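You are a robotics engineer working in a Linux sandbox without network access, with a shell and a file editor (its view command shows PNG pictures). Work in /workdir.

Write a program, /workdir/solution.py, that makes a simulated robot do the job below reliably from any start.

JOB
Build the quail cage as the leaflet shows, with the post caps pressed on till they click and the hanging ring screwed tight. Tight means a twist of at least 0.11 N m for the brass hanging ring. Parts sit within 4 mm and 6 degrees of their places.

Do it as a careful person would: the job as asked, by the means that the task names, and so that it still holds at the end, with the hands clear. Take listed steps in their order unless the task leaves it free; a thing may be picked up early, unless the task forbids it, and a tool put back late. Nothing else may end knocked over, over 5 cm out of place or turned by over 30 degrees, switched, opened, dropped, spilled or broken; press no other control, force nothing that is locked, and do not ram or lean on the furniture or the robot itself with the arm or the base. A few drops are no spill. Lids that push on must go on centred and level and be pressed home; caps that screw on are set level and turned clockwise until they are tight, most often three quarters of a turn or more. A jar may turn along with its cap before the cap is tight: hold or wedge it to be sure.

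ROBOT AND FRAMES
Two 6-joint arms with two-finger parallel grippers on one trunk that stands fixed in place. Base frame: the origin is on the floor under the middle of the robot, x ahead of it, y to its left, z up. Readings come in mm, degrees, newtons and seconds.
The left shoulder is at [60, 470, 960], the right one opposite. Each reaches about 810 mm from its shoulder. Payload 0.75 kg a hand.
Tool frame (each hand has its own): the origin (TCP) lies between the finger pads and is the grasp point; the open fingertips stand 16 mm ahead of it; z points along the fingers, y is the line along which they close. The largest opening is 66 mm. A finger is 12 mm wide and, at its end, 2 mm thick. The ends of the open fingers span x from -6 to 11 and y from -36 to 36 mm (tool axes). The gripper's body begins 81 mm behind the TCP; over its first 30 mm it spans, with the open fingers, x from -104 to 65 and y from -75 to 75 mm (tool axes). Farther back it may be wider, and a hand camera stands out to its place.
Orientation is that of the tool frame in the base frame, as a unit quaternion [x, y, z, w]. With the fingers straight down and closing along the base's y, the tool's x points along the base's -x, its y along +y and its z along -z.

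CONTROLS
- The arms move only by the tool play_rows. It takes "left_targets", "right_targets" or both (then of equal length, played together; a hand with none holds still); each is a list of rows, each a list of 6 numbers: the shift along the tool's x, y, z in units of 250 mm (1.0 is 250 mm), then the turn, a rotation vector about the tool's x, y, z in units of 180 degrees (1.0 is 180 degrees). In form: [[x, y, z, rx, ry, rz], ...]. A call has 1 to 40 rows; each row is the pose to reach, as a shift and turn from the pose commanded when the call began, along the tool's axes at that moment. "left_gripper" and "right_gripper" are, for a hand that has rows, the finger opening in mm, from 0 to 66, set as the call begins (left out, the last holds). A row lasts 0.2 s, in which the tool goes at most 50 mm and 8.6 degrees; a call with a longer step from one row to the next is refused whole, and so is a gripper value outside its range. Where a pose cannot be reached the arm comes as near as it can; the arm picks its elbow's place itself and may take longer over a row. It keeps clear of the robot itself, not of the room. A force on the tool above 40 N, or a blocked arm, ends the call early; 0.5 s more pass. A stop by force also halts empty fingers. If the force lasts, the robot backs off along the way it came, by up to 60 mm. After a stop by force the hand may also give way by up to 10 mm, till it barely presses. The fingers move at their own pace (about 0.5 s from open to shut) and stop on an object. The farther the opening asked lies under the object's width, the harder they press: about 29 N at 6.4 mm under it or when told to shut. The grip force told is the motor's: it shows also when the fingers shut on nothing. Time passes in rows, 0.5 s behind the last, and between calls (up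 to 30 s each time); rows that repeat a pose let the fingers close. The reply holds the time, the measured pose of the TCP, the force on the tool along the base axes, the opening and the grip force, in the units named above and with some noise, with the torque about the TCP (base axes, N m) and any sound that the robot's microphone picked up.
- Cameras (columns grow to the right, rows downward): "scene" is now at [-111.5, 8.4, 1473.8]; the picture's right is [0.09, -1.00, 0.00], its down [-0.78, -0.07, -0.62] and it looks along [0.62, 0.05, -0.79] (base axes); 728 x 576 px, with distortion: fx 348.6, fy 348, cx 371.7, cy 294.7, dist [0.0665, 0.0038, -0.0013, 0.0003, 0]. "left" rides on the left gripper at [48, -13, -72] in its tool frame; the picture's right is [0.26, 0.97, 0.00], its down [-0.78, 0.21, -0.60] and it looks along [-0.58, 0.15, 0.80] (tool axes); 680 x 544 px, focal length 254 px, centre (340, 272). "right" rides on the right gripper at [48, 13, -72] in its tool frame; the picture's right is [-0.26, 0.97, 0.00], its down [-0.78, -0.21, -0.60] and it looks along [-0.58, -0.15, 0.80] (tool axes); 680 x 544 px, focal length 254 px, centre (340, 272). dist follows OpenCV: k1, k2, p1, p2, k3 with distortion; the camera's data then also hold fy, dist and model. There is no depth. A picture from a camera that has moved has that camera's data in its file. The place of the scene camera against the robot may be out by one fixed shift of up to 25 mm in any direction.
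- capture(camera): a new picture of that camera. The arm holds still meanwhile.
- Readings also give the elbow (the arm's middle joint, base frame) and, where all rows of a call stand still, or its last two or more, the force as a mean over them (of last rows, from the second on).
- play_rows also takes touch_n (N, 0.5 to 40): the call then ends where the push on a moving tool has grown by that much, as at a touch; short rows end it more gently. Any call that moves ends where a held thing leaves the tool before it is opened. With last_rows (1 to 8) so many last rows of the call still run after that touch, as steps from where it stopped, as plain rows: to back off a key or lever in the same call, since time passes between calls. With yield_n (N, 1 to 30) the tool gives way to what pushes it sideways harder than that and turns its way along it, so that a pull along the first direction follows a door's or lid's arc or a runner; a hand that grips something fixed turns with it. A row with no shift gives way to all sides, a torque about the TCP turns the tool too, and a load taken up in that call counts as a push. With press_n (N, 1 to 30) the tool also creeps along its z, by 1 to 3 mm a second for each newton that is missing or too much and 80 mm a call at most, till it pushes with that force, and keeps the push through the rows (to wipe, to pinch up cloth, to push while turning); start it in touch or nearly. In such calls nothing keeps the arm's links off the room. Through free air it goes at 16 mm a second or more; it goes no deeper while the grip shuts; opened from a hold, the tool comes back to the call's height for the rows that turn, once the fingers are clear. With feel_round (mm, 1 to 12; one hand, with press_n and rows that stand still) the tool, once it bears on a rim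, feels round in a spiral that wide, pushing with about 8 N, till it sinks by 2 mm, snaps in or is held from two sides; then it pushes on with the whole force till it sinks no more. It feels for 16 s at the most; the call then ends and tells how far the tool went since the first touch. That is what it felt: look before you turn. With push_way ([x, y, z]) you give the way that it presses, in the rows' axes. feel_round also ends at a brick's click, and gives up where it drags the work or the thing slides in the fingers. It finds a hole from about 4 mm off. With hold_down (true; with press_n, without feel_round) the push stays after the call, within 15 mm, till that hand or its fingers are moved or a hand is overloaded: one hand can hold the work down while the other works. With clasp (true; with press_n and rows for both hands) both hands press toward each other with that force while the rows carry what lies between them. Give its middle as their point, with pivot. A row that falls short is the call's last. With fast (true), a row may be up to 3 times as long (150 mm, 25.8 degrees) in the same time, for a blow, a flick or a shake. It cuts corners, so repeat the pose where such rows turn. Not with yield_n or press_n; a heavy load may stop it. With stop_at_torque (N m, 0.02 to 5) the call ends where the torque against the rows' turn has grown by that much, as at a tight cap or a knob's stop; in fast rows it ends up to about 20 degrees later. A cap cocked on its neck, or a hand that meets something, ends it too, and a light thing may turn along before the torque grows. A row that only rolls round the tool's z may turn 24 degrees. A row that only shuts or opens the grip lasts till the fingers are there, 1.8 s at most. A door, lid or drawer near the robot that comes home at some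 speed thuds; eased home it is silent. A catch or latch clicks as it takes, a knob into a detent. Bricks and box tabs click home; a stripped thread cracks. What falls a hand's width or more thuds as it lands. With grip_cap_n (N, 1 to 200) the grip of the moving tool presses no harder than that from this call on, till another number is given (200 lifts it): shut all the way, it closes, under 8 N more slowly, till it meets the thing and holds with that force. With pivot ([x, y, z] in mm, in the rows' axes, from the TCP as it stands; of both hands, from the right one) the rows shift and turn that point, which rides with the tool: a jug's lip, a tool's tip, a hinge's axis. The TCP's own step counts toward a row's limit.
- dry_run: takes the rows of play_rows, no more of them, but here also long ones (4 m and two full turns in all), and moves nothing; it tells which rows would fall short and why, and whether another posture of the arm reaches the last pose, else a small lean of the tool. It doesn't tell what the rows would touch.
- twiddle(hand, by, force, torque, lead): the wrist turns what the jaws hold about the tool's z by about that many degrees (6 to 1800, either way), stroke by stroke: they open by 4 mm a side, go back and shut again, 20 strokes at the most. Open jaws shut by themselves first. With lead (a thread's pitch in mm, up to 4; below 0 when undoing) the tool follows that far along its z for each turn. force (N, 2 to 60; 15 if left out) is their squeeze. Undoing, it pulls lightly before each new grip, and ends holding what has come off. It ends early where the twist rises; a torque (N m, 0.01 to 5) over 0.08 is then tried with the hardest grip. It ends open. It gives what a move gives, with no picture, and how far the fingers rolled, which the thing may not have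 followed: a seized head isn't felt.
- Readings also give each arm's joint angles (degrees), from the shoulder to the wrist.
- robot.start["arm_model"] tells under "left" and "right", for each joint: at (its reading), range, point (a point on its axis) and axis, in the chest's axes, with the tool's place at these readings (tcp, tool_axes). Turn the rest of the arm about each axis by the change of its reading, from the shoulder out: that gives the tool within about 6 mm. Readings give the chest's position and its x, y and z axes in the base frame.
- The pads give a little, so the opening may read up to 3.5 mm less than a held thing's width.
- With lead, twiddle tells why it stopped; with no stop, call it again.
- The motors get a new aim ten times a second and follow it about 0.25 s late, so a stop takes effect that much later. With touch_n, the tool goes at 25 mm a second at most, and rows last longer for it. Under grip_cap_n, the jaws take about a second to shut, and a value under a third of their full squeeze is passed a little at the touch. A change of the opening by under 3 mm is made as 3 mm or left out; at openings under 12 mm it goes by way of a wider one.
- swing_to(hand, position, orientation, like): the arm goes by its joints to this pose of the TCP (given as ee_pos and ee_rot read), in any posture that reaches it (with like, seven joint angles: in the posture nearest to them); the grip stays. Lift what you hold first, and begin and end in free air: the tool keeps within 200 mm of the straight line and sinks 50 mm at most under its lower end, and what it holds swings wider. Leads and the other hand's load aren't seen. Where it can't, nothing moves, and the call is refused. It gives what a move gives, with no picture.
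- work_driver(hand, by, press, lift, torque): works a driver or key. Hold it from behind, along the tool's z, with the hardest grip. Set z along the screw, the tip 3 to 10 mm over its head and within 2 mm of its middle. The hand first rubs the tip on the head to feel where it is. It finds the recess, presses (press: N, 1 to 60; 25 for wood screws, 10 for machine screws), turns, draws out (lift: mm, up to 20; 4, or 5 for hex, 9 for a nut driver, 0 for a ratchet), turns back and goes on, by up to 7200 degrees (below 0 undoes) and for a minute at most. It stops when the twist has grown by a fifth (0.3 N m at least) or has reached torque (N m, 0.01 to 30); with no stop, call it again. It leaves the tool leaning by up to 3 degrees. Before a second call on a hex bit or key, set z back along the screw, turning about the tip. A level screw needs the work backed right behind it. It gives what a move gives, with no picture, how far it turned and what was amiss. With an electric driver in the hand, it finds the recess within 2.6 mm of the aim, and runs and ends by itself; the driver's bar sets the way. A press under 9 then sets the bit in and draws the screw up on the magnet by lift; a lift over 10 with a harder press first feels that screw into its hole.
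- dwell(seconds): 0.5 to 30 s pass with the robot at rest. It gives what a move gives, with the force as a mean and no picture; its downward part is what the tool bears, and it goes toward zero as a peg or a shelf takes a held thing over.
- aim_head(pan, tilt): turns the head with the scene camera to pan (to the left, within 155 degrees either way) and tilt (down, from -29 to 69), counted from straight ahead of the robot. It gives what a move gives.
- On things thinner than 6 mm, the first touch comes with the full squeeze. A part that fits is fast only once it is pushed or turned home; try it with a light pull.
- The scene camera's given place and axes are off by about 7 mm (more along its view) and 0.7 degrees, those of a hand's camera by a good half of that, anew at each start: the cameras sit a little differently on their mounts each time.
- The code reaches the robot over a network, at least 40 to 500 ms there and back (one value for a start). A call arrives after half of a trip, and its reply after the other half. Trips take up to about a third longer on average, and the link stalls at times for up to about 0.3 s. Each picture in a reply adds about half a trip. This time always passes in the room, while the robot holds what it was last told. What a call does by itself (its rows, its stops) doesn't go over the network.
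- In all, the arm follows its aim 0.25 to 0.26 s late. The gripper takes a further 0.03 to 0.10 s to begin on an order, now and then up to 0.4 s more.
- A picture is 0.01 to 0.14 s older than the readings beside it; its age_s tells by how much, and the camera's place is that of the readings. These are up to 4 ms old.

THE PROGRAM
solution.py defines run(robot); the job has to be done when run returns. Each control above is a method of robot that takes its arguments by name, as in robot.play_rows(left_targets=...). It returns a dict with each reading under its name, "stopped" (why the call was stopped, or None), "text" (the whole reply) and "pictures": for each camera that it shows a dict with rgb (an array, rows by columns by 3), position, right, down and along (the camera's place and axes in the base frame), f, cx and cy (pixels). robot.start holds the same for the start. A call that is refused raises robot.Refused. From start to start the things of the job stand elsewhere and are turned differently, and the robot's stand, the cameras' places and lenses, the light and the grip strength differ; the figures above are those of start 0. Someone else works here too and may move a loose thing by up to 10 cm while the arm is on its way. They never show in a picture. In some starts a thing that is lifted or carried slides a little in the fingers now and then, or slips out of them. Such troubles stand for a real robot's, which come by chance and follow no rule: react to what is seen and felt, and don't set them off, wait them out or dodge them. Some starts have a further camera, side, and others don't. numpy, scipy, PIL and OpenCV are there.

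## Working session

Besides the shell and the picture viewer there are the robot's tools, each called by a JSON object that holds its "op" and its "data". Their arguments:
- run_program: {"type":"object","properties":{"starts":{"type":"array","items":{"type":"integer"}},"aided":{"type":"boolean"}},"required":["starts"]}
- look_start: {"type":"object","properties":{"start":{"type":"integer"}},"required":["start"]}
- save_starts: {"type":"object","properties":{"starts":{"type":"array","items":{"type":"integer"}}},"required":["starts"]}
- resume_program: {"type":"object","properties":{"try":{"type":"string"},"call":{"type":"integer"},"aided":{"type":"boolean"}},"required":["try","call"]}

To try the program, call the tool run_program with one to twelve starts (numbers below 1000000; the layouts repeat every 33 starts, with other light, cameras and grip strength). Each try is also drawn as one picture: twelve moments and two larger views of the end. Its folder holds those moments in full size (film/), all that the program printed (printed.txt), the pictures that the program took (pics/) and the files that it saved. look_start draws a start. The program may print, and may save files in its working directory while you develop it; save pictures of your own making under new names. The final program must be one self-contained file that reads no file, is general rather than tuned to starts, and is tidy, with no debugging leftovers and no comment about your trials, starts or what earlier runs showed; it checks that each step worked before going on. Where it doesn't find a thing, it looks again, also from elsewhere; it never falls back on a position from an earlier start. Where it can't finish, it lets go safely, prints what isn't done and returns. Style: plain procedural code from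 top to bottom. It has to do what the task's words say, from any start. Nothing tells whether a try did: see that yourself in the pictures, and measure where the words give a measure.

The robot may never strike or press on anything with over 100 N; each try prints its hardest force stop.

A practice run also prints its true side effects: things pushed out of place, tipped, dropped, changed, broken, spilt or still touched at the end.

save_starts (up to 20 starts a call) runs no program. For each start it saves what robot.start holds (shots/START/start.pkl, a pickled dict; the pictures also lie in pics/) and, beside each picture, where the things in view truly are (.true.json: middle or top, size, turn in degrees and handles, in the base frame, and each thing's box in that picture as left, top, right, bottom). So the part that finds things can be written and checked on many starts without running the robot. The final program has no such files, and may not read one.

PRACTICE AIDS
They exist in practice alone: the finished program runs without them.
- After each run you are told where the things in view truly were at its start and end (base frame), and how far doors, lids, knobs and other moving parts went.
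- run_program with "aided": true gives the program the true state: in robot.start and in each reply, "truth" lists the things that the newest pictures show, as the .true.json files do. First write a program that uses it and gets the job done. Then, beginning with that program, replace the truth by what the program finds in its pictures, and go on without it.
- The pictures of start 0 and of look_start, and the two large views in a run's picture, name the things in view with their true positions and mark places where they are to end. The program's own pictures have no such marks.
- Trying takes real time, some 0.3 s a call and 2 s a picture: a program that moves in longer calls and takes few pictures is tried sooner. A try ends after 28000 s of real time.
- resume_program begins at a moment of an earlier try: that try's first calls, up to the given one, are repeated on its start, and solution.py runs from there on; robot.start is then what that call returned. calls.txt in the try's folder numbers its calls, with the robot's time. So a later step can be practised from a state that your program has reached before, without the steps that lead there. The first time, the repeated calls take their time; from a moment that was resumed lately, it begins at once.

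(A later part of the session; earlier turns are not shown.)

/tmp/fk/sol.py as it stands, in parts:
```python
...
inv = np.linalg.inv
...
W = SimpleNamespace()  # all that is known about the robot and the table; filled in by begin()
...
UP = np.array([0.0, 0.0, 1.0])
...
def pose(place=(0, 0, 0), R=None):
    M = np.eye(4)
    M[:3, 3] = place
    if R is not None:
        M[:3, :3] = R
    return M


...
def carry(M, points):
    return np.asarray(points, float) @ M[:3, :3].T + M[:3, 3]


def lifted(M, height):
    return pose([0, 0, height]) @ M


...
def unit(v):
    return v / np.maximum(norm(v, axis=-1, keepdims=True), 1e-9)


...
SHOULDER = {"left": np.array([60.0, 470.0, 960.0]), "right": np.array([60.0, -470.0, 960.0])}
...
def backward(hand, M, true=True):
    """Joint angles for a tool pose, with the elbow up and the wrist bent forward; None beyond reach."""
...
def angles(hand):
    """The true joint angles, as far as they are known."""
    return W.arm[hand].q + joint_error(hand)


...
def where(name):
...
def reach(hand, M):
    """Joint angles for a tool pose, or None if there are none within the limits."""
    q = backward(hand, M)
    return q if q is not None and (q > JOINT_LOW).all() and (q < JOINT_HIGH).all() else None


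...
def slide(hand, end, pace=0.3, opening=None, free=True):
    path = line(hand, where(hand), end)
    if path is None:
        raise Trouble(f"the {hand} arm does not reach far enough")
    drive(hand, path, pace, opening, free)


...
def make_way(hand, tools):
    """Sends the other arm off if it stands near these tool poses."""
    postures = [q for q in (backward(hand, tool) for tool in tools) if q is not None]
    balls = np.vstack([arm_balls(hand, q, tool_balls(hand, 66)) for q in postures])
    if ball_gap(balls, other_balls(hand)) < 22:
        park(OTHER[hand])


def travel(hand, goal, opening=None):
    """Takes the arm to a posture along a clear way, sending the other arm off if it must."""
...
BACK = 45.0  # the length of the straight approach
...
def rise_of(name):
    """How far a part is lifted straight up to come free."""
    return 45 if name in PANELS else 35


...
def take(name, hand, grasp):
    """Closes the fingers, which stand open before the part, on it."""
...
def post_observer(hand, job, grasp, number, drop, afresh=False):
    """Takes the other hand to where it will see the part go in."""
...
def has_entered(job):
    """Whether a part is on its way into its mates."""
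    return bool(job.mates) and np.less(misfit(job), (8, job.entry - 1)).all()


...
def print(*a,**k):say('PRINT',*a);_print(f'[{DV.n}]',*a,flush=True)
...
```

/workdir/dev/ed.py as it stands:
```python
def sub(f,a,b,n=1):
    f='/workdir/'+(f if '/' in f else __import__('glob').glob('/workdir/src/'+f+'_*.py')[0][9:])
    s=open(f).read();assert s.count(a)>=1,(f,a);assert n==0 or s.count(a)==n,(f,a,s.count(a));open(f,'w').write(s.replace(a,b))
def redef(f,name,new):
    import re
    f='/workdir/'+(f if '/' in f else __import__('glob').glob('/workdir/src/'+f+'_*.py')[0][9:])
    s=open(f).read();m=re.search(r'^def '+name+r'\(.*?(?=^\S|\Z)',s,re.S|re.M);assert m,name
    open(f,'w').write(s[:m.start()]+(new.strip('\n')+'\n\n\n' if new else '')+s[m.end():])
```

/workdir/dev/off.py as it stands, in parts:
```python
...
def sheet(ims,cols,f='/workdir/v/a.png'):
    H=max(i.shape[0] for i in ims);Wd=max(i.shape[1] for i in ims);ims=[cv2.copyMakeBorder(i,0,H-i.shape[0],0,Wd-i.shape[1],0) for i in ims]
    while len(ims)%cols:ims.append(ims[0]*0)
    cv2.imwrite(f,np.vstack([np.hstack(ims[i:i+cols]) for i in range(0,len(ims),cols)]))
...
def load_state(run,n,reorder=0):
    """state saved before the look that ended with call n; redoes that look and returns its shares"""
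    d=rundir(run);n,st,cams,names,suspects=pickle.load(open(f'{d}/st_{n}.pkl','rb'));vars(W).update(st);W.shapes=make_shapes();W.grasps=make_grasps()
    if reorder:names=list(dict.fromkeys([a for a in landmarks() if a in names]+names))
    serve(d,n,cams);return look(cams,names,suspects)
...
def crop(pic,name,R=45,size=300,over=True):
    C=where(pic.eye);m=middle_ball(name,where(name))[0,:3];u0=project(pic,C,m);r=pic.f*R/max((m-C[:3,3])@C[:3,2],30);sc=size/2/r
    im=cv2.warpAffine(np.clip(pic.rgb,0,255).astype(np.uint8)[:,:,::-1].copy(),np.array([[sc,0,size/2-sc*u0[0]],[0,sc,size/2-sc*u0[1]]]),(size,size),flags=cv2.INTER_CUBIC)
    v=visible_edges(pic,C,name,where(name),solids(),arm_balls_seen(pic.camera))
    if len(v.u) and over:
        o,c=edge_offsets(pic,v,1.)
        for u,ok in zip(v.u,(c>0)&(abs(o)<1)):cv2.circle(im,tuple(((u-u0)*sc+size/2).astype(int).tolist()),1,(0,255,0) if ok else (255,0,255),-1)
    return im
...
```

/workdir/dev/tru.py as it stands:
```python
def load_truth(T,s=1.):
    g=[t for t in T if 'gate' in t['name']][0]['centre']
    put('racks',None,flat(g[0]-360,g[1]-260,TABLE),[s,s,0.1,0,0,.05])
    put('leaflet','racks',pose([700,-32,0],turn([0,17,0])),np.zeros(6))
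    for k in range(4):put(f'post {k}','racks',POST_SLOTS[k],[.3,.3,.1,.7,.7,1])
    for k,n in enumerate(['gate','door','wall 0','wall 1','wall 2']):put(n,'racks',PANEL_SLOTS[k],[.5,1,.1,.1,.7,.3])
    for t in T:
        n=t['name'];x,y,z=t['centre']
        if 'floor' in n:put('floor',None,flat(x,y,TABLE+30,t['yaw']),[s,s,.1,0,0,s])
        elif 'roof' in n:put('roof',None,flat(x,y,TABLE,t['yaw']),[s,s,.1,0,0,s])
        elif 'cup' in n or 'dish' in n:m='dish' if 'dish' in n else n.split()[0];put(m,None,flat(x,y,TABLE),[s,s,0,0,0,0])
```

```bash
cd /workdir && cp -r src src_024 && python3 - <<'E'
exec(open('dev/ed.py').read())
redef('g','fetch','''def lift(hand, rise):
    """Lifts what the hand holds. A nearly straight arm draws in a little meanwhile, so that its shoulder turns too:
    the friction of the elbow alone would read as a great force."""
    tool, start = where(hand), angles(hand)
    inward = unit((SHOULDER[hand] - tool[:3, 3]) * [1, 1, 0])
    for back in range(9):
        end = pose(back * inward + rise * UP) @ tool
        q = backward(hand, end)
        if q is not None and (start[2] > 50 or q[1] < start[1] - 1.8):
            break
    slide(hand, end, 0.2, free=False)


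def fetch(job, choice):
    """Takes a part and lifts it free."""
    name, hand, grasp = job.name, choice.hand, choice.grasp
    tool = where(name) @ grasp.taken
    make_way(hand, [tool, tool @ pose([0, 0, -BACK]), lifted(tool, rise_of(name))])
    travel(hand, reach(hand, tool @ pose([0, 0, -BACK])), grasp.wide)
    if job.mates:
        post_observer(hand, job, grasp, choice.seat, choice.drop)
    take(name, hand, grasp)
    W.arm[hand].job = job
    if not has_entered(job):
        lift(hand, rise_of(name))
''')
E
grep -n "def lift" src/*.py; for s in 73 92 85; do echo == $s; grep "CK\|PRINT" runs/024_start$s/log.txt | cut -c1-150; done
```

```text
src/a_arm.py:61:def lifted(M, height):
src/g_handle.py:236:def lift(hand, rise):
== 73
[0 0s] CK survey  wall 4 cpu 1
[19 47s] CK clear_away dish None wall 73 cpu 9
[19 47s] CK clear_away blue None wall 73 cpu 9
[19 47s] CK clear_away yellow None wall 73 cpu 9
[41 86s] CK clear_away cap 2 None wall 138 cpu 14
[41 86s] CK clear_away cap 3 None wall 138 cpu 14
[41 86s] CK clear_away ring left wall 138 cpu 14
[41 86s] CK clear_away cap 0 right wall 138 cpu 14
[41 86s] CK clear_away cap 1 left wall 138 cpu 14
[62 125s] CK draw_floor  wall 198 cpu 19
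[133 239s] CK place_cup dish wall 381 cpu 26
[158 276s] CK place_cup blue wall 444 cpu 32
[187 320s] CK place_cup yellow wall 521 cpu 37
[219 376s] CK place_post  wall 621 cpu 42
[256 434s] CK place_post  wall 725 cpu 45
[290 479s] CK place_post  wall 815 cpu 47
[321 522s] CK place_post  wall 898 cpu 50
[353 568s] CK place_wall left wall 982 cpu 53
[401 647s] CK place_wall back wall 1157 cpu 60
[415 676s] PRINT Trying again: the left arm was stopped: stopped in row 4 (left hand): the force on the tool passed its limit at 40 N (the readings ar
[431 703s] PRINT Trying again: the left arm was stopped: stopped in row 4 (left hand): the force on the tool passed its limit at 40 N (the readings ar
[512 818s] CK place_wall right wall 1497 cpu 70
[521 834s] PRINT Trying again: the left arm was stopped: stopped in row 4 (left hand): the force on the tool passed its limit at 40 N (the readings ar
[537 855s] PRINT Trying again: the left arm was stopped: stopped in row 4 (left hand): the force on the tool passed its limit at 40 N (the readings ar
[555 883s] PRINT Trying again: the left arm was stopped: stopped in row 5 (left hand): the force on the tool passed its limit at 40 N (the readings ar
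[570 903s] PRINT Trying again: the left arm was stopped: stopped in row 4 (left hand): the force on the tool passed its limit at 40 N (the readings ar
[587 929s] PRINT Trying again: the left arm was stopped: stopped in row 4 (left hand): the force on the tool passed its limit at 40 N (the readings ar
[650 1032s] CK place gate wall 1854 cpu 85
[659 1050s] PRINT Trying again: the fingers missed the gate
[672 1076s] PRINT Trying again: the left arm was stopped: stopped in row 5 (left hand): the force on the tool passed its limit at 41 N (the readings a
[686 1098s] PRINT Trying again: the gate has slipped out
[741 1200s] CK place door wall 2176 cpu 105
[785 1269s] CK place_roof  wall 2333 cpu 108
[802 1303s] PRINT Trying again: the right hand does not get at the roof
[890 1466s] CK place_cap  wall 2725 cpu 126
[936 1540s] CK place_cap  wall 2917 cpu 131
[981 1607s] CK place_cap  wall 3066 cpu 134
[986 1620s] PRINT Trying again: the cap 2 is not where it was
[1031 1696s] CK place_cap  wall 3264 cpu 139
[1093 1790s] CK place_ring  wall 3437 cpu 145
[1201 1962s] PRINT Trying again: the fingers missed the ring on its stud
[1213 1986s] PRINT Trying again: the fingers missed the ring
[1343 2218s] PRINT Trying again: the fingers missed the ring on its stud
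[1353 2236s] PRINT Trying again: the fingers missed the ring
[1368 2274s] PRINT Trying again: the ring is not where it was
[1376 2298s] PRINT STOPPED AS the ring is not where it was
[1379 2310s] PRINT FINISHED
[1379 2310s] CK end wall 4308 cpu 204
== 92
[0 0s] CK survey  wall 1 cpu 1
[19 41s] CK clear_away dish None wall 60 cpu 8
[39 76s] CK clear_away blue None wall 116 cpu 14
[39 76s] CK clear_away yellow None wall 116 cpu 14
[58 111s] CK clear_away cap 0 None wall 168 cpu 21
[58 111s] CK clear_away cap 1 None wall 168 cpu 21
[58 111s] CK clear_away ring left wall 168 cpu 21
[79 142s] CK clear_away cap 2 right wall 219 cpu 22
[79 142s] CK clear_away cap 3 left wall 219 cpu 22
[99 174s] CK draw_floor  wall 269 cpu 27
[142 240s] CK place_cup dish wall 373 cpu 33
[169 276s] CK place_cup blue wall 434 cpu 39
[199 314s] CK place_cup yellow wall 503 cpu 42
[229 354s] CK place_post  wall 580 cpu 48
[265 402s] CK place_post  wall 672 cpu 51
[295 443s] CK place_post  wall 754 cpu 53
[326 480s] CK place_post  wall 837 cpu 56
[358 521s] CK place_wall left wall 917 cpu 59
[406 596s] CK place_wall back wall 1086 cpu 64
[456 683s] CK place_wall right wall 1272 cpu 69
[501 739s] CK place gate wall 1412 cpu 73
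[549 825s] CK place door wall 1649 cpu 82
[608 929s] CK place_roof  wall 1879 cpu 88
[654 1010s] CK place_cap  wall 2035 cpu 95
[696 1075s] CK place_cap  wall 2169 cpu 100
[741 1146s] CK place_cap  wall 2295 cpu 104
[804 1270s] PRINT Trying again: the fingers missed the cap 0
[840 1350s] PRINT Trying again: not found: cap 0
[871 1418s] PRINT Trying again: not found: cap 0
[1000 1623s] PRINT Trying again: the cap 1 does not go into its place
[1006 1634s] CK place_cap  wall 3665 cpu 166
[1009 1645s] PRINT Trying again: the cap 0 is not where it was
[1049 1733s] PRINT Trying again: not found: cap 0
[1086 1814s] PRINT Trying again: not found: cap 0
[1123 1907s] PRINT Trying again: not found: cap 0
[1159 1985s] PRINT Trying again: not found: cap 0
[1194 2066s] PRINT STOPPED AS not found: cap 0
[1210 2097s] PRINT FINISHED
[1210 2097s] CK end wall 4494 cpu 206
== 85
[0 0s] CK survey  wall 4 cpu 1
[21 48s] CK clear_away dish None wall 72 cpu 8
[32 73s] PRINT Trying again: the right arm was stopped: stopped in row 7 (right hand): the held thing left the tool; the commanded pose is now the mea
[54 111s] CK clear_away blue None wall 179 cpu 24
[78 148s] CK clear_away yellow None wall 237 cpu 30
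[96 180s] CK clear_away cap 0 None wall 286 cpu 35
[96 180s] CK clear_away cap 1 None wall 286 cpu 35
[96 180s] CK clear_away ring left wall 286 cpu 35
[96 180s] CK clear_away cap 2 left wall 286 cpu 35
[138 256s] CK clear_away cap 3 right wall 400 cpu 44
[138 256s] CK draw_floor  wall 400 cpu 44
[159 288s] CK place_cup dish wall 458 cpu 46
[191 344s] CK place_cup blue wall 560 cpu 55
[219 387s] CK place_cup yellow wall 642 cpu 60
[225 402s] PRINT Trying again: the yellow is not where it was
[252 441s] CK place_post  wall 738 cpu 68
[290 495s] CK place_post  wall 850 cpu 71
[332 551s] CK place_post  wall 961 cpu 74
[363 595s] CK place_post  wall 1043 cpu 77
[419 676s] CK place_wall left wall 1212 cpu 84
[462 743s] CK place_wall back wall 1354 cpu 88
[507 816s] CK place_wall right wall 1503 cpu 92
[554 888s] CK place gate wall 1665 cpu 95
[601 968s] CK place door wall 1838 cpu 103
[642 1035s] CK place_roof  wall 1969 cpu 107
[691 1124s] CK place_cap  wall 2137 cpu 115
[731 1186s] CK place_cap  wall 2266 cpu 120
[772 1255s] CK place_cap  wall 2407 cpu 124
[816 1324s] CK place_cap  wall 2559 cpu 129
[862 1394s] CK place_ring  wall 2741 cpu 133
[875 1416s] PRINT Trying again: the left arm was stopped: stopped in row 4 (left hand): the held thing left the tool; the commanded pose is now the me
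[906 1481s] PRINT Trying again: not found: ring
[932 1535s] PRINT Trying again: not found: ring
[957 1587s] PRINT Trying again: not found: ring
[985 1648s] PRINT Trying again: not found: ring
[1015 1719s] PRINT STOPPED AS not found: ring
[1018 1730s] PRINT FINISHED
[1018 1730s] CK end wall 3234 cpu 171
```

```bash
cd /workdir && cat src/e_look.py src/f_find.py
```

```text
# ---------------------------------------------------------------- looking

PAD_X = 2.7  # the middle of the pads in the tool's frame
TIPS = [(PAD_X, 0, 12)]
SLIP = np.array([0.8, 0.15, 0.8, 0.4, 1.0, 0.3])  # how a part may shift in the fingers between two looks
SLID = np.array([2.5, 0.15, 2.5, 0.4, 3.0, 0.3])  # how well it is known again after a slide along the pads
NUDGE = np.array([1.0, 1.0, 0.1, 0.1, 0.1, 1.5])  # how a part may shift on the table


def capture(camera):
    data = W.robot.capture(camera=camera)["pictures"][camera]
    if camera in HANDS:
        q = backward(camera, camera_pose(data) @ inv(W.arm[camera].mount), False)
        if q is not None and np.abs(q - W.arm[camera].q).max() < 3:
            note_joints(camera, q)
    return data


def take_pictures(cameras):
    W.pics = [develop(camera, data) for camera, data in [(camera, capture(camera)) for camera in cameras]]


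def refit(names):
    """Fits the racks and these bodies to the last pictures. Returns each body's best share of edges found, or None
    where it was not in view; W.shares has them for each camera."""
    names, W.shares = ["racks"] + names, {}
    for pic in W.pics:
        groups = [("racks", [name for name in names if not holder(name)], 5.0)]
        if "floor" in names:
            groups.append(("floor", with_riders("floor"), 1.2))
        for root, group, least_sway in groups:
            view = joint_view(pic, where(pic.eye), group)
            if len(view.u) > 20:
                W.x += search(pic, view, locate(root)[1] - locate(pic.eye)[1], least_sway)
        cage = with_riders("floor") if "floor" in names else []
        W.shares[pic.camera] = {name: fit(pic, name, aligned=name in cage) for name in names}
    return {name: best_share(name) for name in names}


def best_share(name):
    return max((shares[name] for shares in W.shares.values() if shares.get(name) is not None), default=None)


def group_share(name):
    """The middling share of a body and its riders."""
    shares = [share for share in map(best_share, with_riders(name)) if share is not None]
    return np.median(shares) if shares else None


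def holder(name):
    return next((hand for hand in HANDS if W.arm[hand].held == name), None)


def agreement(name):
    """Grows with each edge of a body and its riders that the last pictures show, and falls with each that is not."""
    total = 0.0
    for pic in W.pics:
        view = joint_view(pic, where(pic.eye), with_riders(name))
        if len(view.u):
            offset, clear = edge_offsets(pic, view, 1.0)
            total += np.sum(((clear > 0) & (np.abs(offset) < 1)) - 0.4)
    return total


def slide_plane(name):
    """The plane (x and y of a frame) in which a body may have slid, by how much (mm, mm, degrees), and how well
    its pose is known once the slide has been found."""
    M, parent = where(name), W.bodies[name].parent
    if parent is None:
        return pose(middle_ball(name, M)[0, :3]), np.array([8, 8, 10]), 2 * NUDGE
    normal, middle, spread, rest = M[:3, 1], M[:3, 3], (breadth(name) / 4, 2, 3), np.ones(6)
    if parent in HANDS:
        normal, middle, spread, rest = where(parent)[:3, 1], carry(where(parent), TIPS[0]), (13, 4, 15), SLID
    down = unit(cross(normal, cross(normal, UP + 1e-3)))
    return pose(middle, np.c_[down, cross(normal, down), normal]), np.array(spread), rest


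def slid(name, farther=1):
    """The pose that fits the last pictures best if a body has slid a good way, or None if it has not."""
    (frame, spread, _), views = slide_plane(name), []
    spread, count = spread * [farther, farther, 1], 1500 * farther
    for pic in W.pics:
        view = joint_view(pic, where(pic.eye), with_riders(name))
        edge_on = abs(unit(where(pic.eye)[:3, 3] - frame[:3, 3]) @ frame[:3, 2]) < 0.3
        if len(view.u) >= 12 and not (name in PANELS and edge_on):
            views.append((pic, thinned(view, 130)))
    guesses = W.dice.normal(size=(count, 3)) * W.dice.uniform(0.3, 1.5, (count, 1)) * spread
    for blur in (4, 2, 2, 1, 1) if views else ():
        guesses[0] = 0
        merit = -0.004 * np.square(guesses / spread).sum(1) - bool(holder(name)) * (np.abs(guesses[:, 0] - 10) > 14)
        cos, sin = np.cos(np.radians(guesses[:, 2:])), np.sin(np.radians(guesses[:, 2:]))
        for pic, view in views:
            x, y, z = carry(inv(frame), view.points).T
            moved = np.stack([cos * x - sin * y + guesses[:, :1], sin * x + cos * y + guesses[:, 1:2], 0 * cos + z], -1)
            u = project(pic, inv(frame) @ where(pic.eye), moved)
            merit += ((edge_scores(pic, view, u, blur) - 0.3) * inside(pic, u)).sum(1) / 130
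        best = guesses[np.argsort(-merit)[:12]]
        guesses = np.vstack([guesses[:1], best, np.repeat(best, 25, 0) + 0.6 * blur * W.dice.normal(size=(300, 3))])
    if not views or np.abs(best[0]).max() < 2:
        return None
    return frame @ flat(*best[0, :2], 0, best[0, 2]) @ inv(frame) @ where(name)


def rolled(name):
    """The pose that fits the last picture best if a part on the table has rolled or tipped over."""
    before = belief()
    M = scan(W.pics[-1], name, middle_ball(name, where(name))[0, :3])[1]
    believe(*before)
    W.bodies[name].present = True
    return M


def fits_poorly(name):
    if name == "floor":
        return not found(group_share(name), 0.62)
    return any(shares[name] is not None and shares[name] < 0.6 for shares in W.shares.values())


def other_poses(name):
    """One after the other, the poses worth trying for a body that may have been jolted, have slid or have rolled."""
    if fits_poorly(name):
        yield where(name)
    if fits_poorly(name) or name != "floor":
        yield slid(name)
    if fits_poorly(name) and name == "floor":
        yield slid(name, 4)
    if name in [*CAPS, "ring"] and W.bodies[name].parent is None and not found(best_share(name), 0.75):
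        yield rolled(name)


def look(cameras, names, suspects=()):
    """Takes pictures and fits these bodies. For each of the suspects it also tries other poses."""
    take_pictures(cameras)
    before = belief()
    refit(names)
    for name in suspects:
        for M in other_poses(name):
            if M is not None:
                stayed, score, local = belief(), agreement(name), inv(where(W.bodies[name].parent)) @ M
                believe(*before)
                shift(name, local, slide_plane(name)[2])
                changed = belief()
                refit(names)
                if found(group_share(name)) and agreement(name) > max(score, 0) * 1.1 + 5:
                    before = changed
                else:
                    believe(*stayed)
    return {name: best_share(name) for name in names}


def found(share, least=0.45):
    return share is not None and share >= least


def unsure(hand):
    """How far (mm) the tool may be from where it is thought to be among the things."""
    J = speeds(locate(hand)[1] - locate("racks")[1], where(hand)[:3, 3])
    return np.trace(J @ W.P @ J.T) ** 0.5


def camera_at(hand, place, target, row, roll):
    """The tool pose that has the camera at this place, seeing the target in this row of its picture."""
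    lens, mount = W.arm[hand].lens, W.arm[hand].mount
    ray = unit(mount[:3, :3] @ [0, (row - lens.centre[1]) / lens.f, 1])
    sight = unit(target - place)
    frames = [np.c_[a, unit(cross(a, b)), cross(a, unit(cross(a, b)))]
              for a, b in ((sight, (SHOULDER[hand] - target) * [1, 1, 0] - 300 * UP), (ray, np.array([1.0, 0, 0])))]
    R = frames[0] @ turn([roll, 0, 0]) @ frames[1].T
    return pose(place - R @ mount[:3, 3], R)


def viewpoints(hand, target, world, other, distances=(150, 330), rises=(10, 75), count=28):
    """Postures, clear of everything, from which the hand's camera sees the target."""
    home, postures = np.degrees(np.arctan2(*(SHOULDER[hand] - target)[1::-1])), []
    on_tool = tool_balls(hand, 66) + [0, 0, 0, 1.5 * unsure(hand)]
    for _ in range(400 + 30 * count):
        azimuth, rise = home + W.dice.uniform(-110, 110), W.dice.uniform(*rises)
        place = target + W.dice.uniform(*distances) * turn([0, 0, azimuth]) @ turn([0, -rise, 0])[:, 0]
        q = reach(hand, camera_at(hand, place, target, W.dice.uniform(110, 240), W.dice.uniform(-180, 180)))
        if q is not None and strain(q) < 1.0 and room(hand, q, on_tool, world, other) > 20:
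            postures.append(q)
            if len(postures) == count:
                break
    return postures


def doubt(hand, q, name, M, subject, world, balls):
    """How unsure (mm) the subject's points on a body at the pose M would be after a picture from the posture q."""
    arm = W.arm[hand]
    view = visible_edges(arm.lens, forward(hand, q) @ arm.mount, name, M, world, balls)
    H = information(view, np.minimum(view.contrast / 40, 1)) @ view.row if len(view.u) >= 16 else np.zeros((6, 6))
    spread = inv(inv(subject.sway @ subject.sway.T) + H)
    levers = [speeds(np.eye(6), point) * [[1], [1], [0.5]] for point in subject.points]
    return np.mean([np.trace(S @ spread @ S.T) for S in levers]) ** 0.5


def subject_at(points, frame, spread):
    """Points to be watched, which may be off by shifts along and turns about the frame's axes."""
    shifts = np.vstack([frame[:3, :3], np.zeros((3, 3))])
    return SimpleNamespace(points=points, sway=np.hstack([shifts, twists(frame[:3, 3], frame[:3, :3].T)]) * spread)


def watch(hand, subjects, busy, moved, afresh):
    """Takes a free hand to where its camera best shows the subjects, if afresh from another side than now. busy
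    holds the balls of the other arm in each posture that it will take, first the one in which it is watched."""
    world, taken, now = solids(moved=moved), np.vstack(busy), angles(hand)
    poses = {name: moved.get(name, where(name)) for name in subjects}
    target = np.vstack([subject.points for subject in subjects.values()]).mean(0)
    postures = viewpoints(hand, target, world, taken)
    if W.arm[hand].opening > 60 and room(hand, now, tool_balls(hand), world, taken) > 14:
        postures.append(now)

    def sight(q):
        return unit(((forward(hand, q) @ W.arm[hand].mount)[:3, 3] - target) * [1, 1, 0])

    def cost(q):
        doubts = [doubt(hand, q, name, poses[name], subject, world, busy[0]) for name, subject in subjects.items()]
        stale = (sight(q) @ sight(now)) ** 2 if afresh else 0.08 * (q is not now)
        return np.mean(doubts) + 0.0004 * np.abs(q - now).sum() + 0.1 * strain(q) + stale

    for q in sorted(postures, key=cost)[:6]:
        if q is now:
            return
        path = route(hand, q, 66)
        if path is not None:
            return drive(hand, path, opening=66)
    park(hand)


# ---------------------------------------------------------------- finding things

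TABLE_TOP = np.array([[240.0, -600.0], [770.0, 630.0]])  # corners of the part that is searched, in the racks' frame
LYING = {"cap": pose([-15, 0, 9.7], turn([0, 86.2, 0])), "post": pose([-75, 0, 11], turn([0, 90, 0])),
         "ring": pose([-22, 0, 15.5], turn([0, 105.5, 0])) @ flat(0, 0, 0, 90),
         **{name: pose([-16, 0, r], turn([0, 90, 0])) for name, r in CUP_RADIUS.items()},
         **{name: pose([0, h / 2, 3], turn([90, 0, 0])) for name, h in PANEL_HEIGHT.items()}}
UPTURNED = pose(32 * UP, turn([180, 0, 0]))
STANDING = {"floor": 360, "roof": 90, "ring": 180, "cap": 0, "dish": 0, "blue": 0, "yellow": 0}  # looks alike after
TINTS = dict(floor="walnut", roof="crimson", dish="sand", blue="blue", yellow="yellow", cap="brass", ring="brass",
             post="walnut", wall="beech", gate="red", door="teal")
CUBE = np.array([corner + z * UP for corner in QUARTERS for z in (-1, 1)])
DRUM = np.vstack([spokes(12) + z * UP for z in (-1, 1)])


def missing(names):
    return [name for name in names if not known(name)]


def breadth(name):
    """The greatest extent of a part."""
    return np.ptp(W.shapes[kind(name)].hull, axis=0).max()


def covered(pic, C):
    """Mask of the pixels that known things, the fingers or the other arm cover."""
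    mask, world = pic.hidden.astype(np.uint8), solids()
    hulls = [middle + ((DRUM if round_ else CUBE) * (half + 2.5)) @ axes.T
             for middle, axes, half, round_ in zip(world.middle, world.axes, world.half, world.round)]
    hulls += [ball[:3] + ball[3] * spokes(8) @ C[:3, :3].T for ball in arm_balls_seen(pic.camera)]
    for hull in hulls:
        if ((hull - C[:3, 3]) @ C[:3, 2]).max() > 10:
            cv2.fillConvexPoly(mask, cv2.convexHull(np.clip(project(pic, C, hull), -9000, 9000).astype(np.int32)), 1)
    return cv2.dilate(mask, np.ones((3, 3), np.uint8)) > 0


def blobs(pic, name):
    """Places on the table where the picture shows the part's colour and no known thing explains it."""
    C, grey = where(pic.eye), np.diff(np.log(np.add(COLOURS["table"], 8)))
    tint = np.diff(np.log(np.maximum(cv2.GaussianBlur(pic.rgb, (0, 0), 0.8), 0) + 8), axis=2) - grey
    wanted = np.diff(np.log(np.add(COLOURS[TINTS[kind(name)]], 8))) - grey
    along = tint @ unit(wanted)
    mask = (along > 0.45 * norm(wanted)) & (along > 0.88 * norm(tint, axis=2)) & (pic.rgb.max(2) > 35)
    rows, columns = np.nonzero(mask & ~covered(pic, C))
    points = carry(inv(where("racks")), back_project(pic, C, np.c_[columns, rows], TABLE + 15))[:, :2]
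    on_table, mask = ((points > TABLE_TOP[0] - 15) & (points < TABLE_TOP[1])).all(1), np.zeros(mask.shape, np.uint8)
    mask[rows[on_table], columns[on_table]] = 1
    _, _, stats, middles = cv2.connectedComponentsWithStats(cv2.morphologyEx(mask, cv2.MORPH_CLOSE, np.ones((3, 3))))
    spots = back_project(pic, C, middles[1:], TABLE + 15)
    sides = np.sqrt(stats[1:, 4]) * ((spots - C[:3, 3]) @ C[:3, 2]) / pic.f
    return [spots[k] for k in np.argsort(-sides)[:6] if sides[k] > 0.17 * breadth(name) and stats[k + 1, 4] > 6]


def shifts_within(reach_x, reach_y, step):
    return np.array([(x, y, 0) for x in np.arange(-reach_x, reach_x + step, step)
                     for y in np.arange(-reach_y, reach_y + step, step)])


def best_shift(pic, C, view, shifts, blur, count):
    """The best score of a view's edges over these shifts in the room, and that shift."""
    view = thinned(view, count)
    scores = edge_scores(pic, view, project(pic, C, view.points + shifts[:, None]), blur).mean(1)
    return scores.max(), shifts[scores.argmax()]


def ways_to_lie(name):
    """The poses in which a part may rest on the table, each with the turn after which it looks alike and with a
    weight. A cup stands upright unless it has been handled."""
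    ways = [(pose(FLOOR * (name == "floor") * UP), STANDING[kind(name)], 1)] if kind(name) in STANDING else []
    if name in WELLS:
        return ways + [(LYING[name], 360, 0.85), (UPTURNED, 0, 0.85)] * (name in W.rests)
    return ways + ([(LYING[kind(name)], 360, 1)] if kind(name) in LYING else [])


def scan(pic, name, spot):
    """Tries the part in each way that it can lie near a spot. Returns the best score and pose."""
    C, size, balls = where(pic.eye), breadth(name), arm_balls_seen(pic.camera)
    scale = (spot - C[:3, 3]) @ C[:3, 2] / pic.f
    if size / scale < 19:
        return 0, None
    blur = 1 if size / scale < 45 else 2 if size / scale < 130 else 4
    step, best = max(1.6 * blur * scale, size / 40), (0, None)
    shifts = shifts_within(0.2 * size + 8, 0.2 * size + 8, step)
    for rest, period, trust in ways_to_lie(name):
        for yaw in np.arange(0, period + 1e-3, np.degrees(2 * step / size)):
            put(name, None, flat(*spot[:2], TABLE, yaw) @ rest, np.zeros(6))
            view = visible_edges(pic, C, name, where(name), solids(), balls)
            if len(view.u) >= 16:
                score, shift = best_shift(pic, C, view, shifts, blur, 80)
                best = max(best, (trust * score, pose(shift) @ where(name)), key=lambda guess: guess[0])
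    W.bodies[name].present = False
    return best


def discover(pic, names):
    """Looks for the missing ones of these parts in a picture, first where they rested last. Returns the spots of
    their colours."""
    spots, guesses = [], []
    for name in missing(names):
        for parent, local in W.rests.get(name, ()):
            if not known(name) and (parent is not None or vacant(name, local)):
                put(name, parent, local, NUDGE if parent is None else np.ones(6))
                W.bodies[name].present = found(fit(pic, name, 0.55), 0.55) and agreement(name) > 10
    for name in {kind(name): name for name in missing(names)}.values():
        for spot in blobs(pic, name):
            spots.append(spot)
            guesses.append((*scan(pic, name, spot), kind(name)))
    for score, M, sort in sorted(guesses, key=lambda guess: -guess[0]):
        wanted = [name for name in missing(names) if kind(name) == sort]
        if score > 0.4 and wanted and vacant(wanted[0], M):
            far = 40 if pic.camera == "scene" else 5
            put(wanted[0], None, M, [far, far, 0.2, 0.1, 0.1, 5])
            W.bodies[wanted[0]].present = found(fit(pic, wanted[0], 0.55), 0.55)
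    return spots


def middle_ball(name, M):
    points = W.shapes[kind(name)].hull
    return np.array([[*carry(M, (points.min(0) + points.max(0)) / 2), 2]])


def vacant(name, M):
    """Whether no known thing lies where this part is thought to be."""
    ball = middle_ball(name, M)
    return gaps(solids(), ball)[0] > 0 and all(
        norm((middle_ball(other, where(other)) - ball)[0, :2]) > (breadth(name) + breadth(other)) / 3
        for other in SMALL if known(other) and name in SMALL)


def find_racks(pic):
    """Finds the racks, with the posts and panels on them, in a picture of the scene camera."""
    put("racks", None, flat(25, 40, TABLE), np.zeros(6))
    put("leaflet", "racks", pose([700, -32, 0], turn([0, 17, 0])), np.zeros(6))
    for name, slot in zip(POSTS + PANELS, POST_SLOTS + PANEL_SLOTS):
        put(name, "racks", slot, [0.4, 0.4, 0.1, 0.8, 0.8, 1.2] if name in POSTS else [0.6, 1.2, 0.1, 0.1, 1, 0.4])
    C, names = where(pic.eye), ["racks"] + POSTS + PANELS
    for shifts, blur in ((shifts_within(120, 220, 7), 2), (shifts_within(14, 14, 2), 1)):
        score, shift = best_shift(pic, C, joint_view(pic, C, names), shifts, blur, 300)
        put("racks", None, pose(shift) @ where("racks"), [40, 40, 0.1, 0, 0, 0.1])
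    return score > 0.25 and found(fit(pic, "racks", 0.4), 0.4)


def cells_seen(pic, C, cells):
    u, near = project(pic, C, cells), norm(cells - C[:3, 3], axis=1) < 430
    k = np.clip(u, 0, pic.size - 1).astype(int)
    return near & inside(pic, u, 25) & ((cells - C[:3, 3]) @ C[:3, 2] > 60) & ~covered(pic, C)[k[:, 1], k[:, 0]]


def in_full_view(pic, name):
    C, hull = where(pic.eye), carry(where(name), W.shapes[kind(name)].hull)
    clear = first_hits(C[:3, 3], hull, solids(without=name), arm_balls_seen(pic.camera))[0]
    distance = norm(hull - C[:3, 3], axis=1)
    return (inside(pic, project(pic, C, hull), 15) & (clear > distance) & (distance < 380)).mean() > 0.9


def go_over(hands, cells, weight):
    """Takes one of these hands to where its camera sees most of the weighted cells, and returns that hand."""
    world, options = solids(), []
    for hand in hands:
        arm, other, now = W.arm[hand], other_balls(hand), angles(hand)
        chance = weight * (norm(cells - SHOULDER[hand], axis=1) < 800) + 1e-9
        for cell in W.dice.choice(cells, 10, p=chance / chance.sum()):
            for q in viewpoints(hand, cell, world, other, (220, 390), (45, 88), 3):
                worth = weight[cells_seen(arm.lens, forward(hand, q) @ arm.mount, cells)].sum()
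                options.append((worth / (1 + np.abs(q - now).sum() / 600 + 0.5 * strain(q)), hand, q))
    for _, hand, q in sorted(options, key=lambda option: -option[0])[:8]:
        path = route(hand, q, 66)
        if path is not None:
            drive(hand, path, opening=66)
            return hand
    raise Trouble("no way to a view of the table")


def revisit(name):
    """Looks for a lost part where it has rested on the cage, or was to rest."""
    for parent, local in W.rests.get(name, ()):
        if "floor" in family_line(parent) and not known(name):
            put(name, parent, local, np.ones(6))
            point = where(name)[:3, 3]
            hand = min(HANDS, key=lambda side: (bool(W.arm[side].held), norm(point - SHOULDER[side])))
            watch(hand, {name: subject_at([point], where(name), [2, 2, 4, 1, 1, 1])}, [other_balls(hand)], {}, True)
            W.bodies[name].present = False
            look([hand], landmarks(), ["floor"])
            discover(W.pics[0], [name])


def hunt(names, hints=(), first=()):
    """Looks over the table until these parts are found, first near the hints and first with the hands first."""
    for name in missing(names):
        revisit(name)
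    cells = carry(where("racks"), shifts_within(*np.ptp(TABLE_TOP, axis=0) / 2, 16) + [*TABLE_TOP.mean(0), 12])
    cells = cells[gaps(solids(), np.c_[cells, np.full(len(cells), 5)]) > 0]
    fresh, liked, hints = np.ones(len(cells)), np.ones(len(cells)), list(hints)
    for count in range(len(first) + 12):
        if not missing(names) and count >= len(first):
            return
        for hint in hints:
            liked = np.maximum(liked, 40 * np.exp(-0.5 * (norm((cells - hint)[:, :2], axis=1) / 30) ** 2))
        free = [hand for hand in HANDS if not W.arm[hand].held]
        hand = go_over(first[count:count + 1] or free, cells, fresh * liked)
        parts = [name for name in PARTS if known(name) and family_line(name)[-1] not in HANDS]
        shares, pic = look([hand], parts), W.pics[0]
        hints = []
        if unsure(hand) < 8:
            for name in set(names) & set(parts) - set(POSTS + PANELS):
                if shares[name] is not None and not found(shares[name]):
                    loosen(name, 2 * NUDGE)
                    W.bodies[name].present = found(fit(pic, name)) or not in_full_view(pic, name)
            hints = discover(pic, names)
            fresh[cells_seen(pic, where(pic.eye), cells)] *= 0.08
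    if missing(names):
        raise Trouble("not found: " + ", ".join(missing(names)))
```

```bash
cd /workdir && python3 dev/lg.py 024_start73 1120 1215 | cut -c1-210 | head -130
```

```text
1122 fingers 0 32.6 31.0
1124 l ring=71
1128 try slid ring [-0.1 -0.6 -0.1 -0.5 -0.1 -0.1]
1128 try slid ring [-0.1 -6.6 -3.1 -7. -0.1 -0.2]
1128 l ring=49 ring:[-2.6 -1.2 0.6 -0.2 -0.1 -0.3]
1131 lowered to -1.1
1135 try slid ring [-0.6 1.2 -0.3 -0. 0.1 0.5]
1135 try slid ring [-0.4 1. -0.3 -0. 0.1 3.]
1135 try slid ring [-1.6 1.8 0. 0. 0. 7.9]
1135 l ring=58
1139 try slid ring [2.1 1.2 0.3 0. -0.1 3.2]
1139 l ring=64 ring:[1.3 0.4 0. -0.1 -0.1 4.6]
1141 try slid ring [0.6 0.3 0. -0.2 -0. -0.2]
1141 try slid ring [1. 0.8 0.3 0.1 0. 1.2]
1141 l ring=55
1144 fingers 0 21.4 31.2
1146 try slid ring [0.3 0. -1.2 -1.3 6.7 -2.3]
1146 l ring=67 ring:[0.8 -0.4 -0.2 -0.9 2.4 -2.4]
1151 try slid ring [0. -0.2 0.2 -1.4 0.4 -0.2]
1151 try slid ring [1.5 6.5 -0.1 9.5 -2. -0.3]
1151 rl roof=89 ring=51 ring:[-1.7 0.3 -0.6 -1.6 0.7 -0.1] | F[-0.7 -2.4] post 0[ 0.7 -0.3 -3.1]t0/0.2
1155 try slid ring [-0.1 -0.7 1.8 0.1 0.4 -0.1]
1155 try slid ring [-0.2 -0.9 1.4 -2.5 1. -0.]
1155 rl p1=70 roof=89 f=98 ring=70 p 0:[-0.7 1.7 0. -0. -0. 0.6] p 2:[1. 1.6 -0. 0. 0. 0.6] | F[-0.6 -1.6] post 0[-0.1 0.6 -3. ]t0/0.1
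1158 try slid ring [-0.1 -0.1 0.5 0.1 0.2 0.]
1158 rl p1=70 roof=84 f=93 ring=72 | F[-0.4 -1.4] post 0[-0.2 0.7 -2.9]t0/0.1
1166 lowered to 8.1
1167 SOUND ['heard: thud']
1171 fingers 0 5.0 31.3
1178 fingers 0 5.0 31.4
1186 fingers 0 5.0 31.2
1193 fingers 0 5.0 30.8
1200 fingers 0 5.0 30.9
1201 PRINT Trying again: the fingers missed the ring on its stud
1202 sits ring False [0. 4.]
1207 try slid floor [0.3 -0.5 0. 0. 0.1 0.]
1207 try slid ring [-0. 0. 0. 0. 0. -0.]
1207 try slid ring [-0.6 -2.5 -10.9 0.3 -0.1 -0.]
1207 l roof=78 ring=32 | F[-0.1 -1.8] post 0[-0.2 0.6 -3. ]t0/0.1
1209 try slid floor [-0.1 0. 0.1 0.1 -0. 0.1]
1209 try slid ring [-0. 0. 0. -0. 0. 0.]
1209 try slid ring [-0.5 -2.3 -9.9 0.8 -0.2 -0.]
1209 l roof=84 ring=20 | F[-0.3 -1.8] post 0[-0.3 0.8 -3. ]t0/0.1
1213 fingers 0 5.0 31.2
1213 discover left scans rin60 rin59 rin61 rin48 rin59 rin50
1213 PRINT Trying again: the fingers missed the ring
```

```bash
cd /workdir && ls runs/024_start73 | grep "o_11[45]\|o_12[0]\|o_13[0-4]" | tr '\n' ' '; cat /tmp/t5.py | head -40; cat dev/off.py; sed -n 1,156p src/b_parts.py | grep -n -i "ring\|stud\|knob\|BARREL\|EYE" 
```

```text
o_1141.jpg o_1146.jpg o_1150.jpg o_1151.jpg o_1154.jpg o_1155.jpg o_1157.jpg o_1158.jpg o_1207.jpg o_1209.jpg o_1307.jpg o_1308.jpg o_1347.jpg o_1349.jpg exec(open('dev/off.py').read())
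ims=[]
def cropat(pic,p,R=30,size=330):
    C=where(pic.eye);u0=project(pic,C,p);r=pic.f*R/max((p-C[:3,3])@C[:3,2],30);sc=size/2/r
    return cv2.warpAffine(np.clip(pic.rgb*1.3,0,255).astype(np.uint8)[:,:,::-1].copy(),np.array([[sc,0,size/2-sc*u0[0]],[0,sc,size/2-sc*u0[1]]]),(size,size),flags=cv2.INTER_CUBIC)
for n in (662,673,685,701):
    load_state('024_start67',n)
    print(n,W.post_at,[ (carry(where('wall 1'),[x,0,0])).round(1) for x in(-78,78)],[carry(where(W.post_at[c]),[0,0,140]).round(1) for c in SIDES['right']])
    for c in SIDES['right']:
        p=carry(where(W.post_at[c]),[0,0,135])
        for pic in W.pics:ims.append(cropat(pic,p))
sheet(ims,4)
# offline helpers on top of the real core
import sys,glob,json,pickle,os,time
os.environ['OMP_NUM_THREADS']='1'
for f in sorted(glob.glob('/workdir/src/*.py')): exec(compile(open(f).read(),f,'exec'))
np.set_printoptions(precision=2,suppress=True,linewidth=200)
def loadpic(f):
    d=json.load(open(f[:-4]+'.json'));d['rgb']=cv2.imread(f)[:,:,::-1].copy();return d
def truth(st):
    T={}
    for f in sorted(glob.glob(f'/workdir/shots/{st}/pics/*.true.json')):
        for t in json.load(open(f))['things']:T[t['name'],tuple(t['centre'])]=t
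    return list(T.values())
def overlay(pic,names=None,sc=1):
    im=cv2.resize(np.clip(pic.rgb,0,255).astype(np.uint8)[:,:,::-1],None,fx=sc,fy=sc,interpolation=cv2.INTER_CUBIC);C=where(pic.eye);w=solids();b=arm_balls_seen(pic.camera)
    for n in names or [n for n in W.bodies if known(n)]:
        v=visible_edges(pic,C,n,where(n),w,b)
        if not len(v.u):continue
        o,c=edge_offsets(pic,v,1.)
        for p,ok in zip(v.u,(c>0)&(abs(o)<1)):cv2.circle(im,tuple(int(a) for a in np.rint((p+.5)*sc-.5)),1 if sc>1 else 0,(0,255,0) if ok else (255,0,255),-1)
    cs=cv2.findContours(cv2.resize(pic.hidden.astype(np.uint8),None,fx=sc,fy=sc),cv2.RETR_LIST,cv2.CHAIN_APPROX_NONE)[0];cv2.drawContours(im,cs,-1,(0,255,255),1)
    return im
def sheet(ims,cols,f='/workdir/v/a.png'):
    H=max(i.shape[0] for i in ims);Wd=max(i.shape[1] for i in ims);ims=[cv2.copyMakeBorder(i,0,H-i.shape[0],0,Wd-i.shape[1],0) for i in ims]
    while len(ims)%cols:ims.append(ims[0]*0)
    cv2.imwrite(f,np.vstack([np.hstack(ims[i:i+cols]) for i in range(0,len(ims),cols)]))
def rectify(pic,C,o,ax,ay,xr,yr,sc=6,grid=10):
    xs=np.arange(xr[0],xr[1],1/sc);ys=np.arange(yr[1],yr[0],-1/sc);X,Y=np.meshgrid(xs,ys)
    u=project(pic,C,np.array(o)+X[...,None]*np.array(ax)+Y[...,None]*np.array(ay)).astype(np.float32)
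    im=np.clip(cv2.remap(pic.rgb,u,None,cv2.INTER_CUBIC)*1.25,0,255).astype(np.uint8)[:,:,::-1].copy();g=im.copy()
    for x in range(-(-xr[0]//grid)*grid,xr[1],grid):k=int(round((x-xr[0])*sc));cv2.line(g,(k,0),(k,9999),(0,255,0),1);cv2.putText(im,str(x),(k+1,10),0,.35,(0,255,255));cv2.putText(g,str(x),(k+1,10),0,.35,(0,255,255))
    for y in range(-(-yr[0]//grid)*grid,yr[1],grid):k=int(round((yr[1]-y)*sc));cv2.line(g,(0,k),(9999,k),(0,255,0),1);cv2.putText(im,str(y),(0,k-1),0,.35,(0,255,255));cv2.putText(g,str(y),(0,k-1),0,.35,(0,255,255))
    return cv2.addWeighted(im,.7,g,.3,0)
def from_truth(st):
    begin(SimpleNamespace(start=pickle.load(open(f'/workdir/shots/{st}/start.pkl','rb'))));T=truth(st);load_truth(T,.3);return T
def feed(f,opening=66):
    h=f.split('_')[-1][:-4];d=loadpic(f);q=backward(h,camera_pose(d)@inv(W.arm[h].mount));note_joints(h,q);W.arm[h].opening=opening
    o=OTHER[h];W.arm[o].q=np.array([-30,-30,100,0,90,0.])
    return develop(h,d)
exec(open('/workdir/dev/tru.py').read())
def rundir(run):return glob.glob(f'/workdir/runs/{run}')[0] if glob.glob(f'/workdir/runs/{run}') else glob.glob(f'/workdir/runs/{run}*')[0]
def picfiles(d):
    caps=[int(l.split()[0]) for l in open(d+'/calls.txt') if 'capture' in l];fs=[f for f in sorted(glob.glob(d+'/pics/*.png'),key=lambda f:int(f.split('/')[-1].split('_')[0])) if '/000_' not in f]
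    return dict(zip(caps[::-1],fs[::-1]))
def serve(d,n,cams):
    F=picfiles(d);P={c:loadpic(F[n-len(cams)+1+i]) for i,c in enumerate(cams)}
    W.robot=SimpleNamespace(capture=lambda camera:dict(pictures=P))
def load_ck(run,n=None):
    d=rundir(run);n=n or max(int(f.split('_')[-1][:-4]) for f in glob.glob(d+'/ck_*.pkl'))
    vars(W).update(pickle.load(open(f'{d}/ck_{n}.pkl','rb'))[1]);W.shapes=make_shapes();W.grasps=make_grasps();W.pics=[]
def load_state(run,n,reorder=0):
    """state saved before the look that ended with call n; redoes that look and returns its shares"""
    d=rundir(run);n,st,cams,names,suspects=pickle.load(open(f'{d}/st_{n}.pkl','rb'));vars(W).update(st);W.shapes=make_shapes();W.grasps=make_grasps()
    if reorder:names=list(dict.fromkeys([a for a in landmarks() if a in names]+names))
    serve(d,n,cams);return look(cams,names,suspects)
def looks(run):return sorted(int(f.split('_')[-1][:-4]) for f in glob.glob(rundir(run)+'/st_*.pkl'))
def crop(pic,name,R=45,size=300,over=True):
    C=where(pic.eye);m=middle_ball(name,where(name))[0,:3];u0=project(pic,C,m);r=pic.f*R/max((m-C[:3,3])@C[:3,2],30);sc=size/2/r
    im=cv2.warpAffine(np.clip(pic.rgb,0,255).astype(np.uint8)[:,:,::-1].copy(),np.array([[sc,0,size/2-sc*u0[0]],[0,sc,size/2-sc*u0[1]]]),(size,size),flags=cv2.INTER_CUBIC)
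    v=visible_edges(pic,C,name,where(name),solids(),arm_balls_seen(pic.camera))
    if len(v.u) and over:
        o,c=edge_offsets(pic,v,1.)
        for u,ok in zip(v.u,(c>0)&(abs(o)<1)):cv2.circle(im,tuple(((u-u0)*sc+size/2).astype(int).tolist()),1,(0,255,0) if ok else (255,0,255),-1)
    return im
def load_fk(L,n=None):
    d=f'/tmp/fk/{L}';n=n or max(int(f.split('_')[-1][:-4]) for f in glob.glob(d+'/ck_*.pkl'))
    vars(W).update(pickle.load(open(f'{d}/ck_{n}.pkl','rb'))[1]);W.shapes=make_shapes();W.grasps=make_grasps();W.pics=[]
15:ROOF_PLATE, KNOB_TOP, STUD_TOP = 8.0, 72.0, 84.0
17:BARREL, EYE_MIDDLE, EYE, WIRE = (11.8, 14.5), 31.3, 14.0, 2.6
21:SMALL = [*WELLS, "ring", *CAPS]
39:    rows, axes = [], np.eye(3)
76:def eye_edges():
81:            rows.append(edge_rows(EYE_MIDDLE * UP + EYE * out + WIRE * normal, cross(out, across), normal, one, two,
141:                           [([(12.5, 48), (12.5, KNOB_TOP)], "walnut"), ([(2.7, KNOB_TOP), (2.7, STUD_TOP)], "brass")],
145:    shapes["ring"] = shape(lathes=[([(BARREL[0], 0), BARREL], "brass")], marks=[eye_edges()],
146:                           hollow=[((0, 0, EYE_MIDDLE), (2 * (EYE + WIRE), 2 * WIRE, 2 * (EYE + WIRE)), "brass")])
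```

```bash
cd /workdir && cat > /tmp/t6.py <<'E'
exec(open('dev/off.py').read())
ims=[]
for n in (1141,1146,1151,1155,1158):
    load_state('024_start73',n)
    print(n,where('ring')[:3,3],where('ring')[:3,2],carry(where('roof'),[0,0,72]),(inv(where('left'))@where('ring'))[:3,3], where('left')[:3,2])
    for pic in W.pics:ims.append(crop(pic,'ring',45,330))
sheet(ims,4)
E
python3 /tmp/t6.py
```

```text
1141 [511.75 488.35 732.72] [-0.  0.  1.] [383.33  95.9  976.11] [-1.07 -0.23 40.19] [-0.01  0.   -1.  ]
1146 [512.73 488.35 765.69] [0.04 0.02 1.  ] [383.33  95.9  976.11] [ 1.14 -0.   19.8 ] [ 0.01 -0.01 -1.  ]
1151 [382.91  95.64 998.5 ] [0.01 0.03 1.  ] [382.65  95.3  976.09] [ 1.37 -0.05 19.6 ] [-0.    0.04 -1.  ]
1155 [383.07  95.46 997.83] [0.02 0.03 1.  ] [383.12  95.98 975.46] [ 2.02 -0.07 17.73] [-0.01  0.04 -1.  ]
1158 [380.82  99.19 992.48] [ 0.01 -0.01  1.  ] [383.47  96.22 975.34] [ 2.08 -0.03 17.22] [ 0.    0.08 -1.  ]
```

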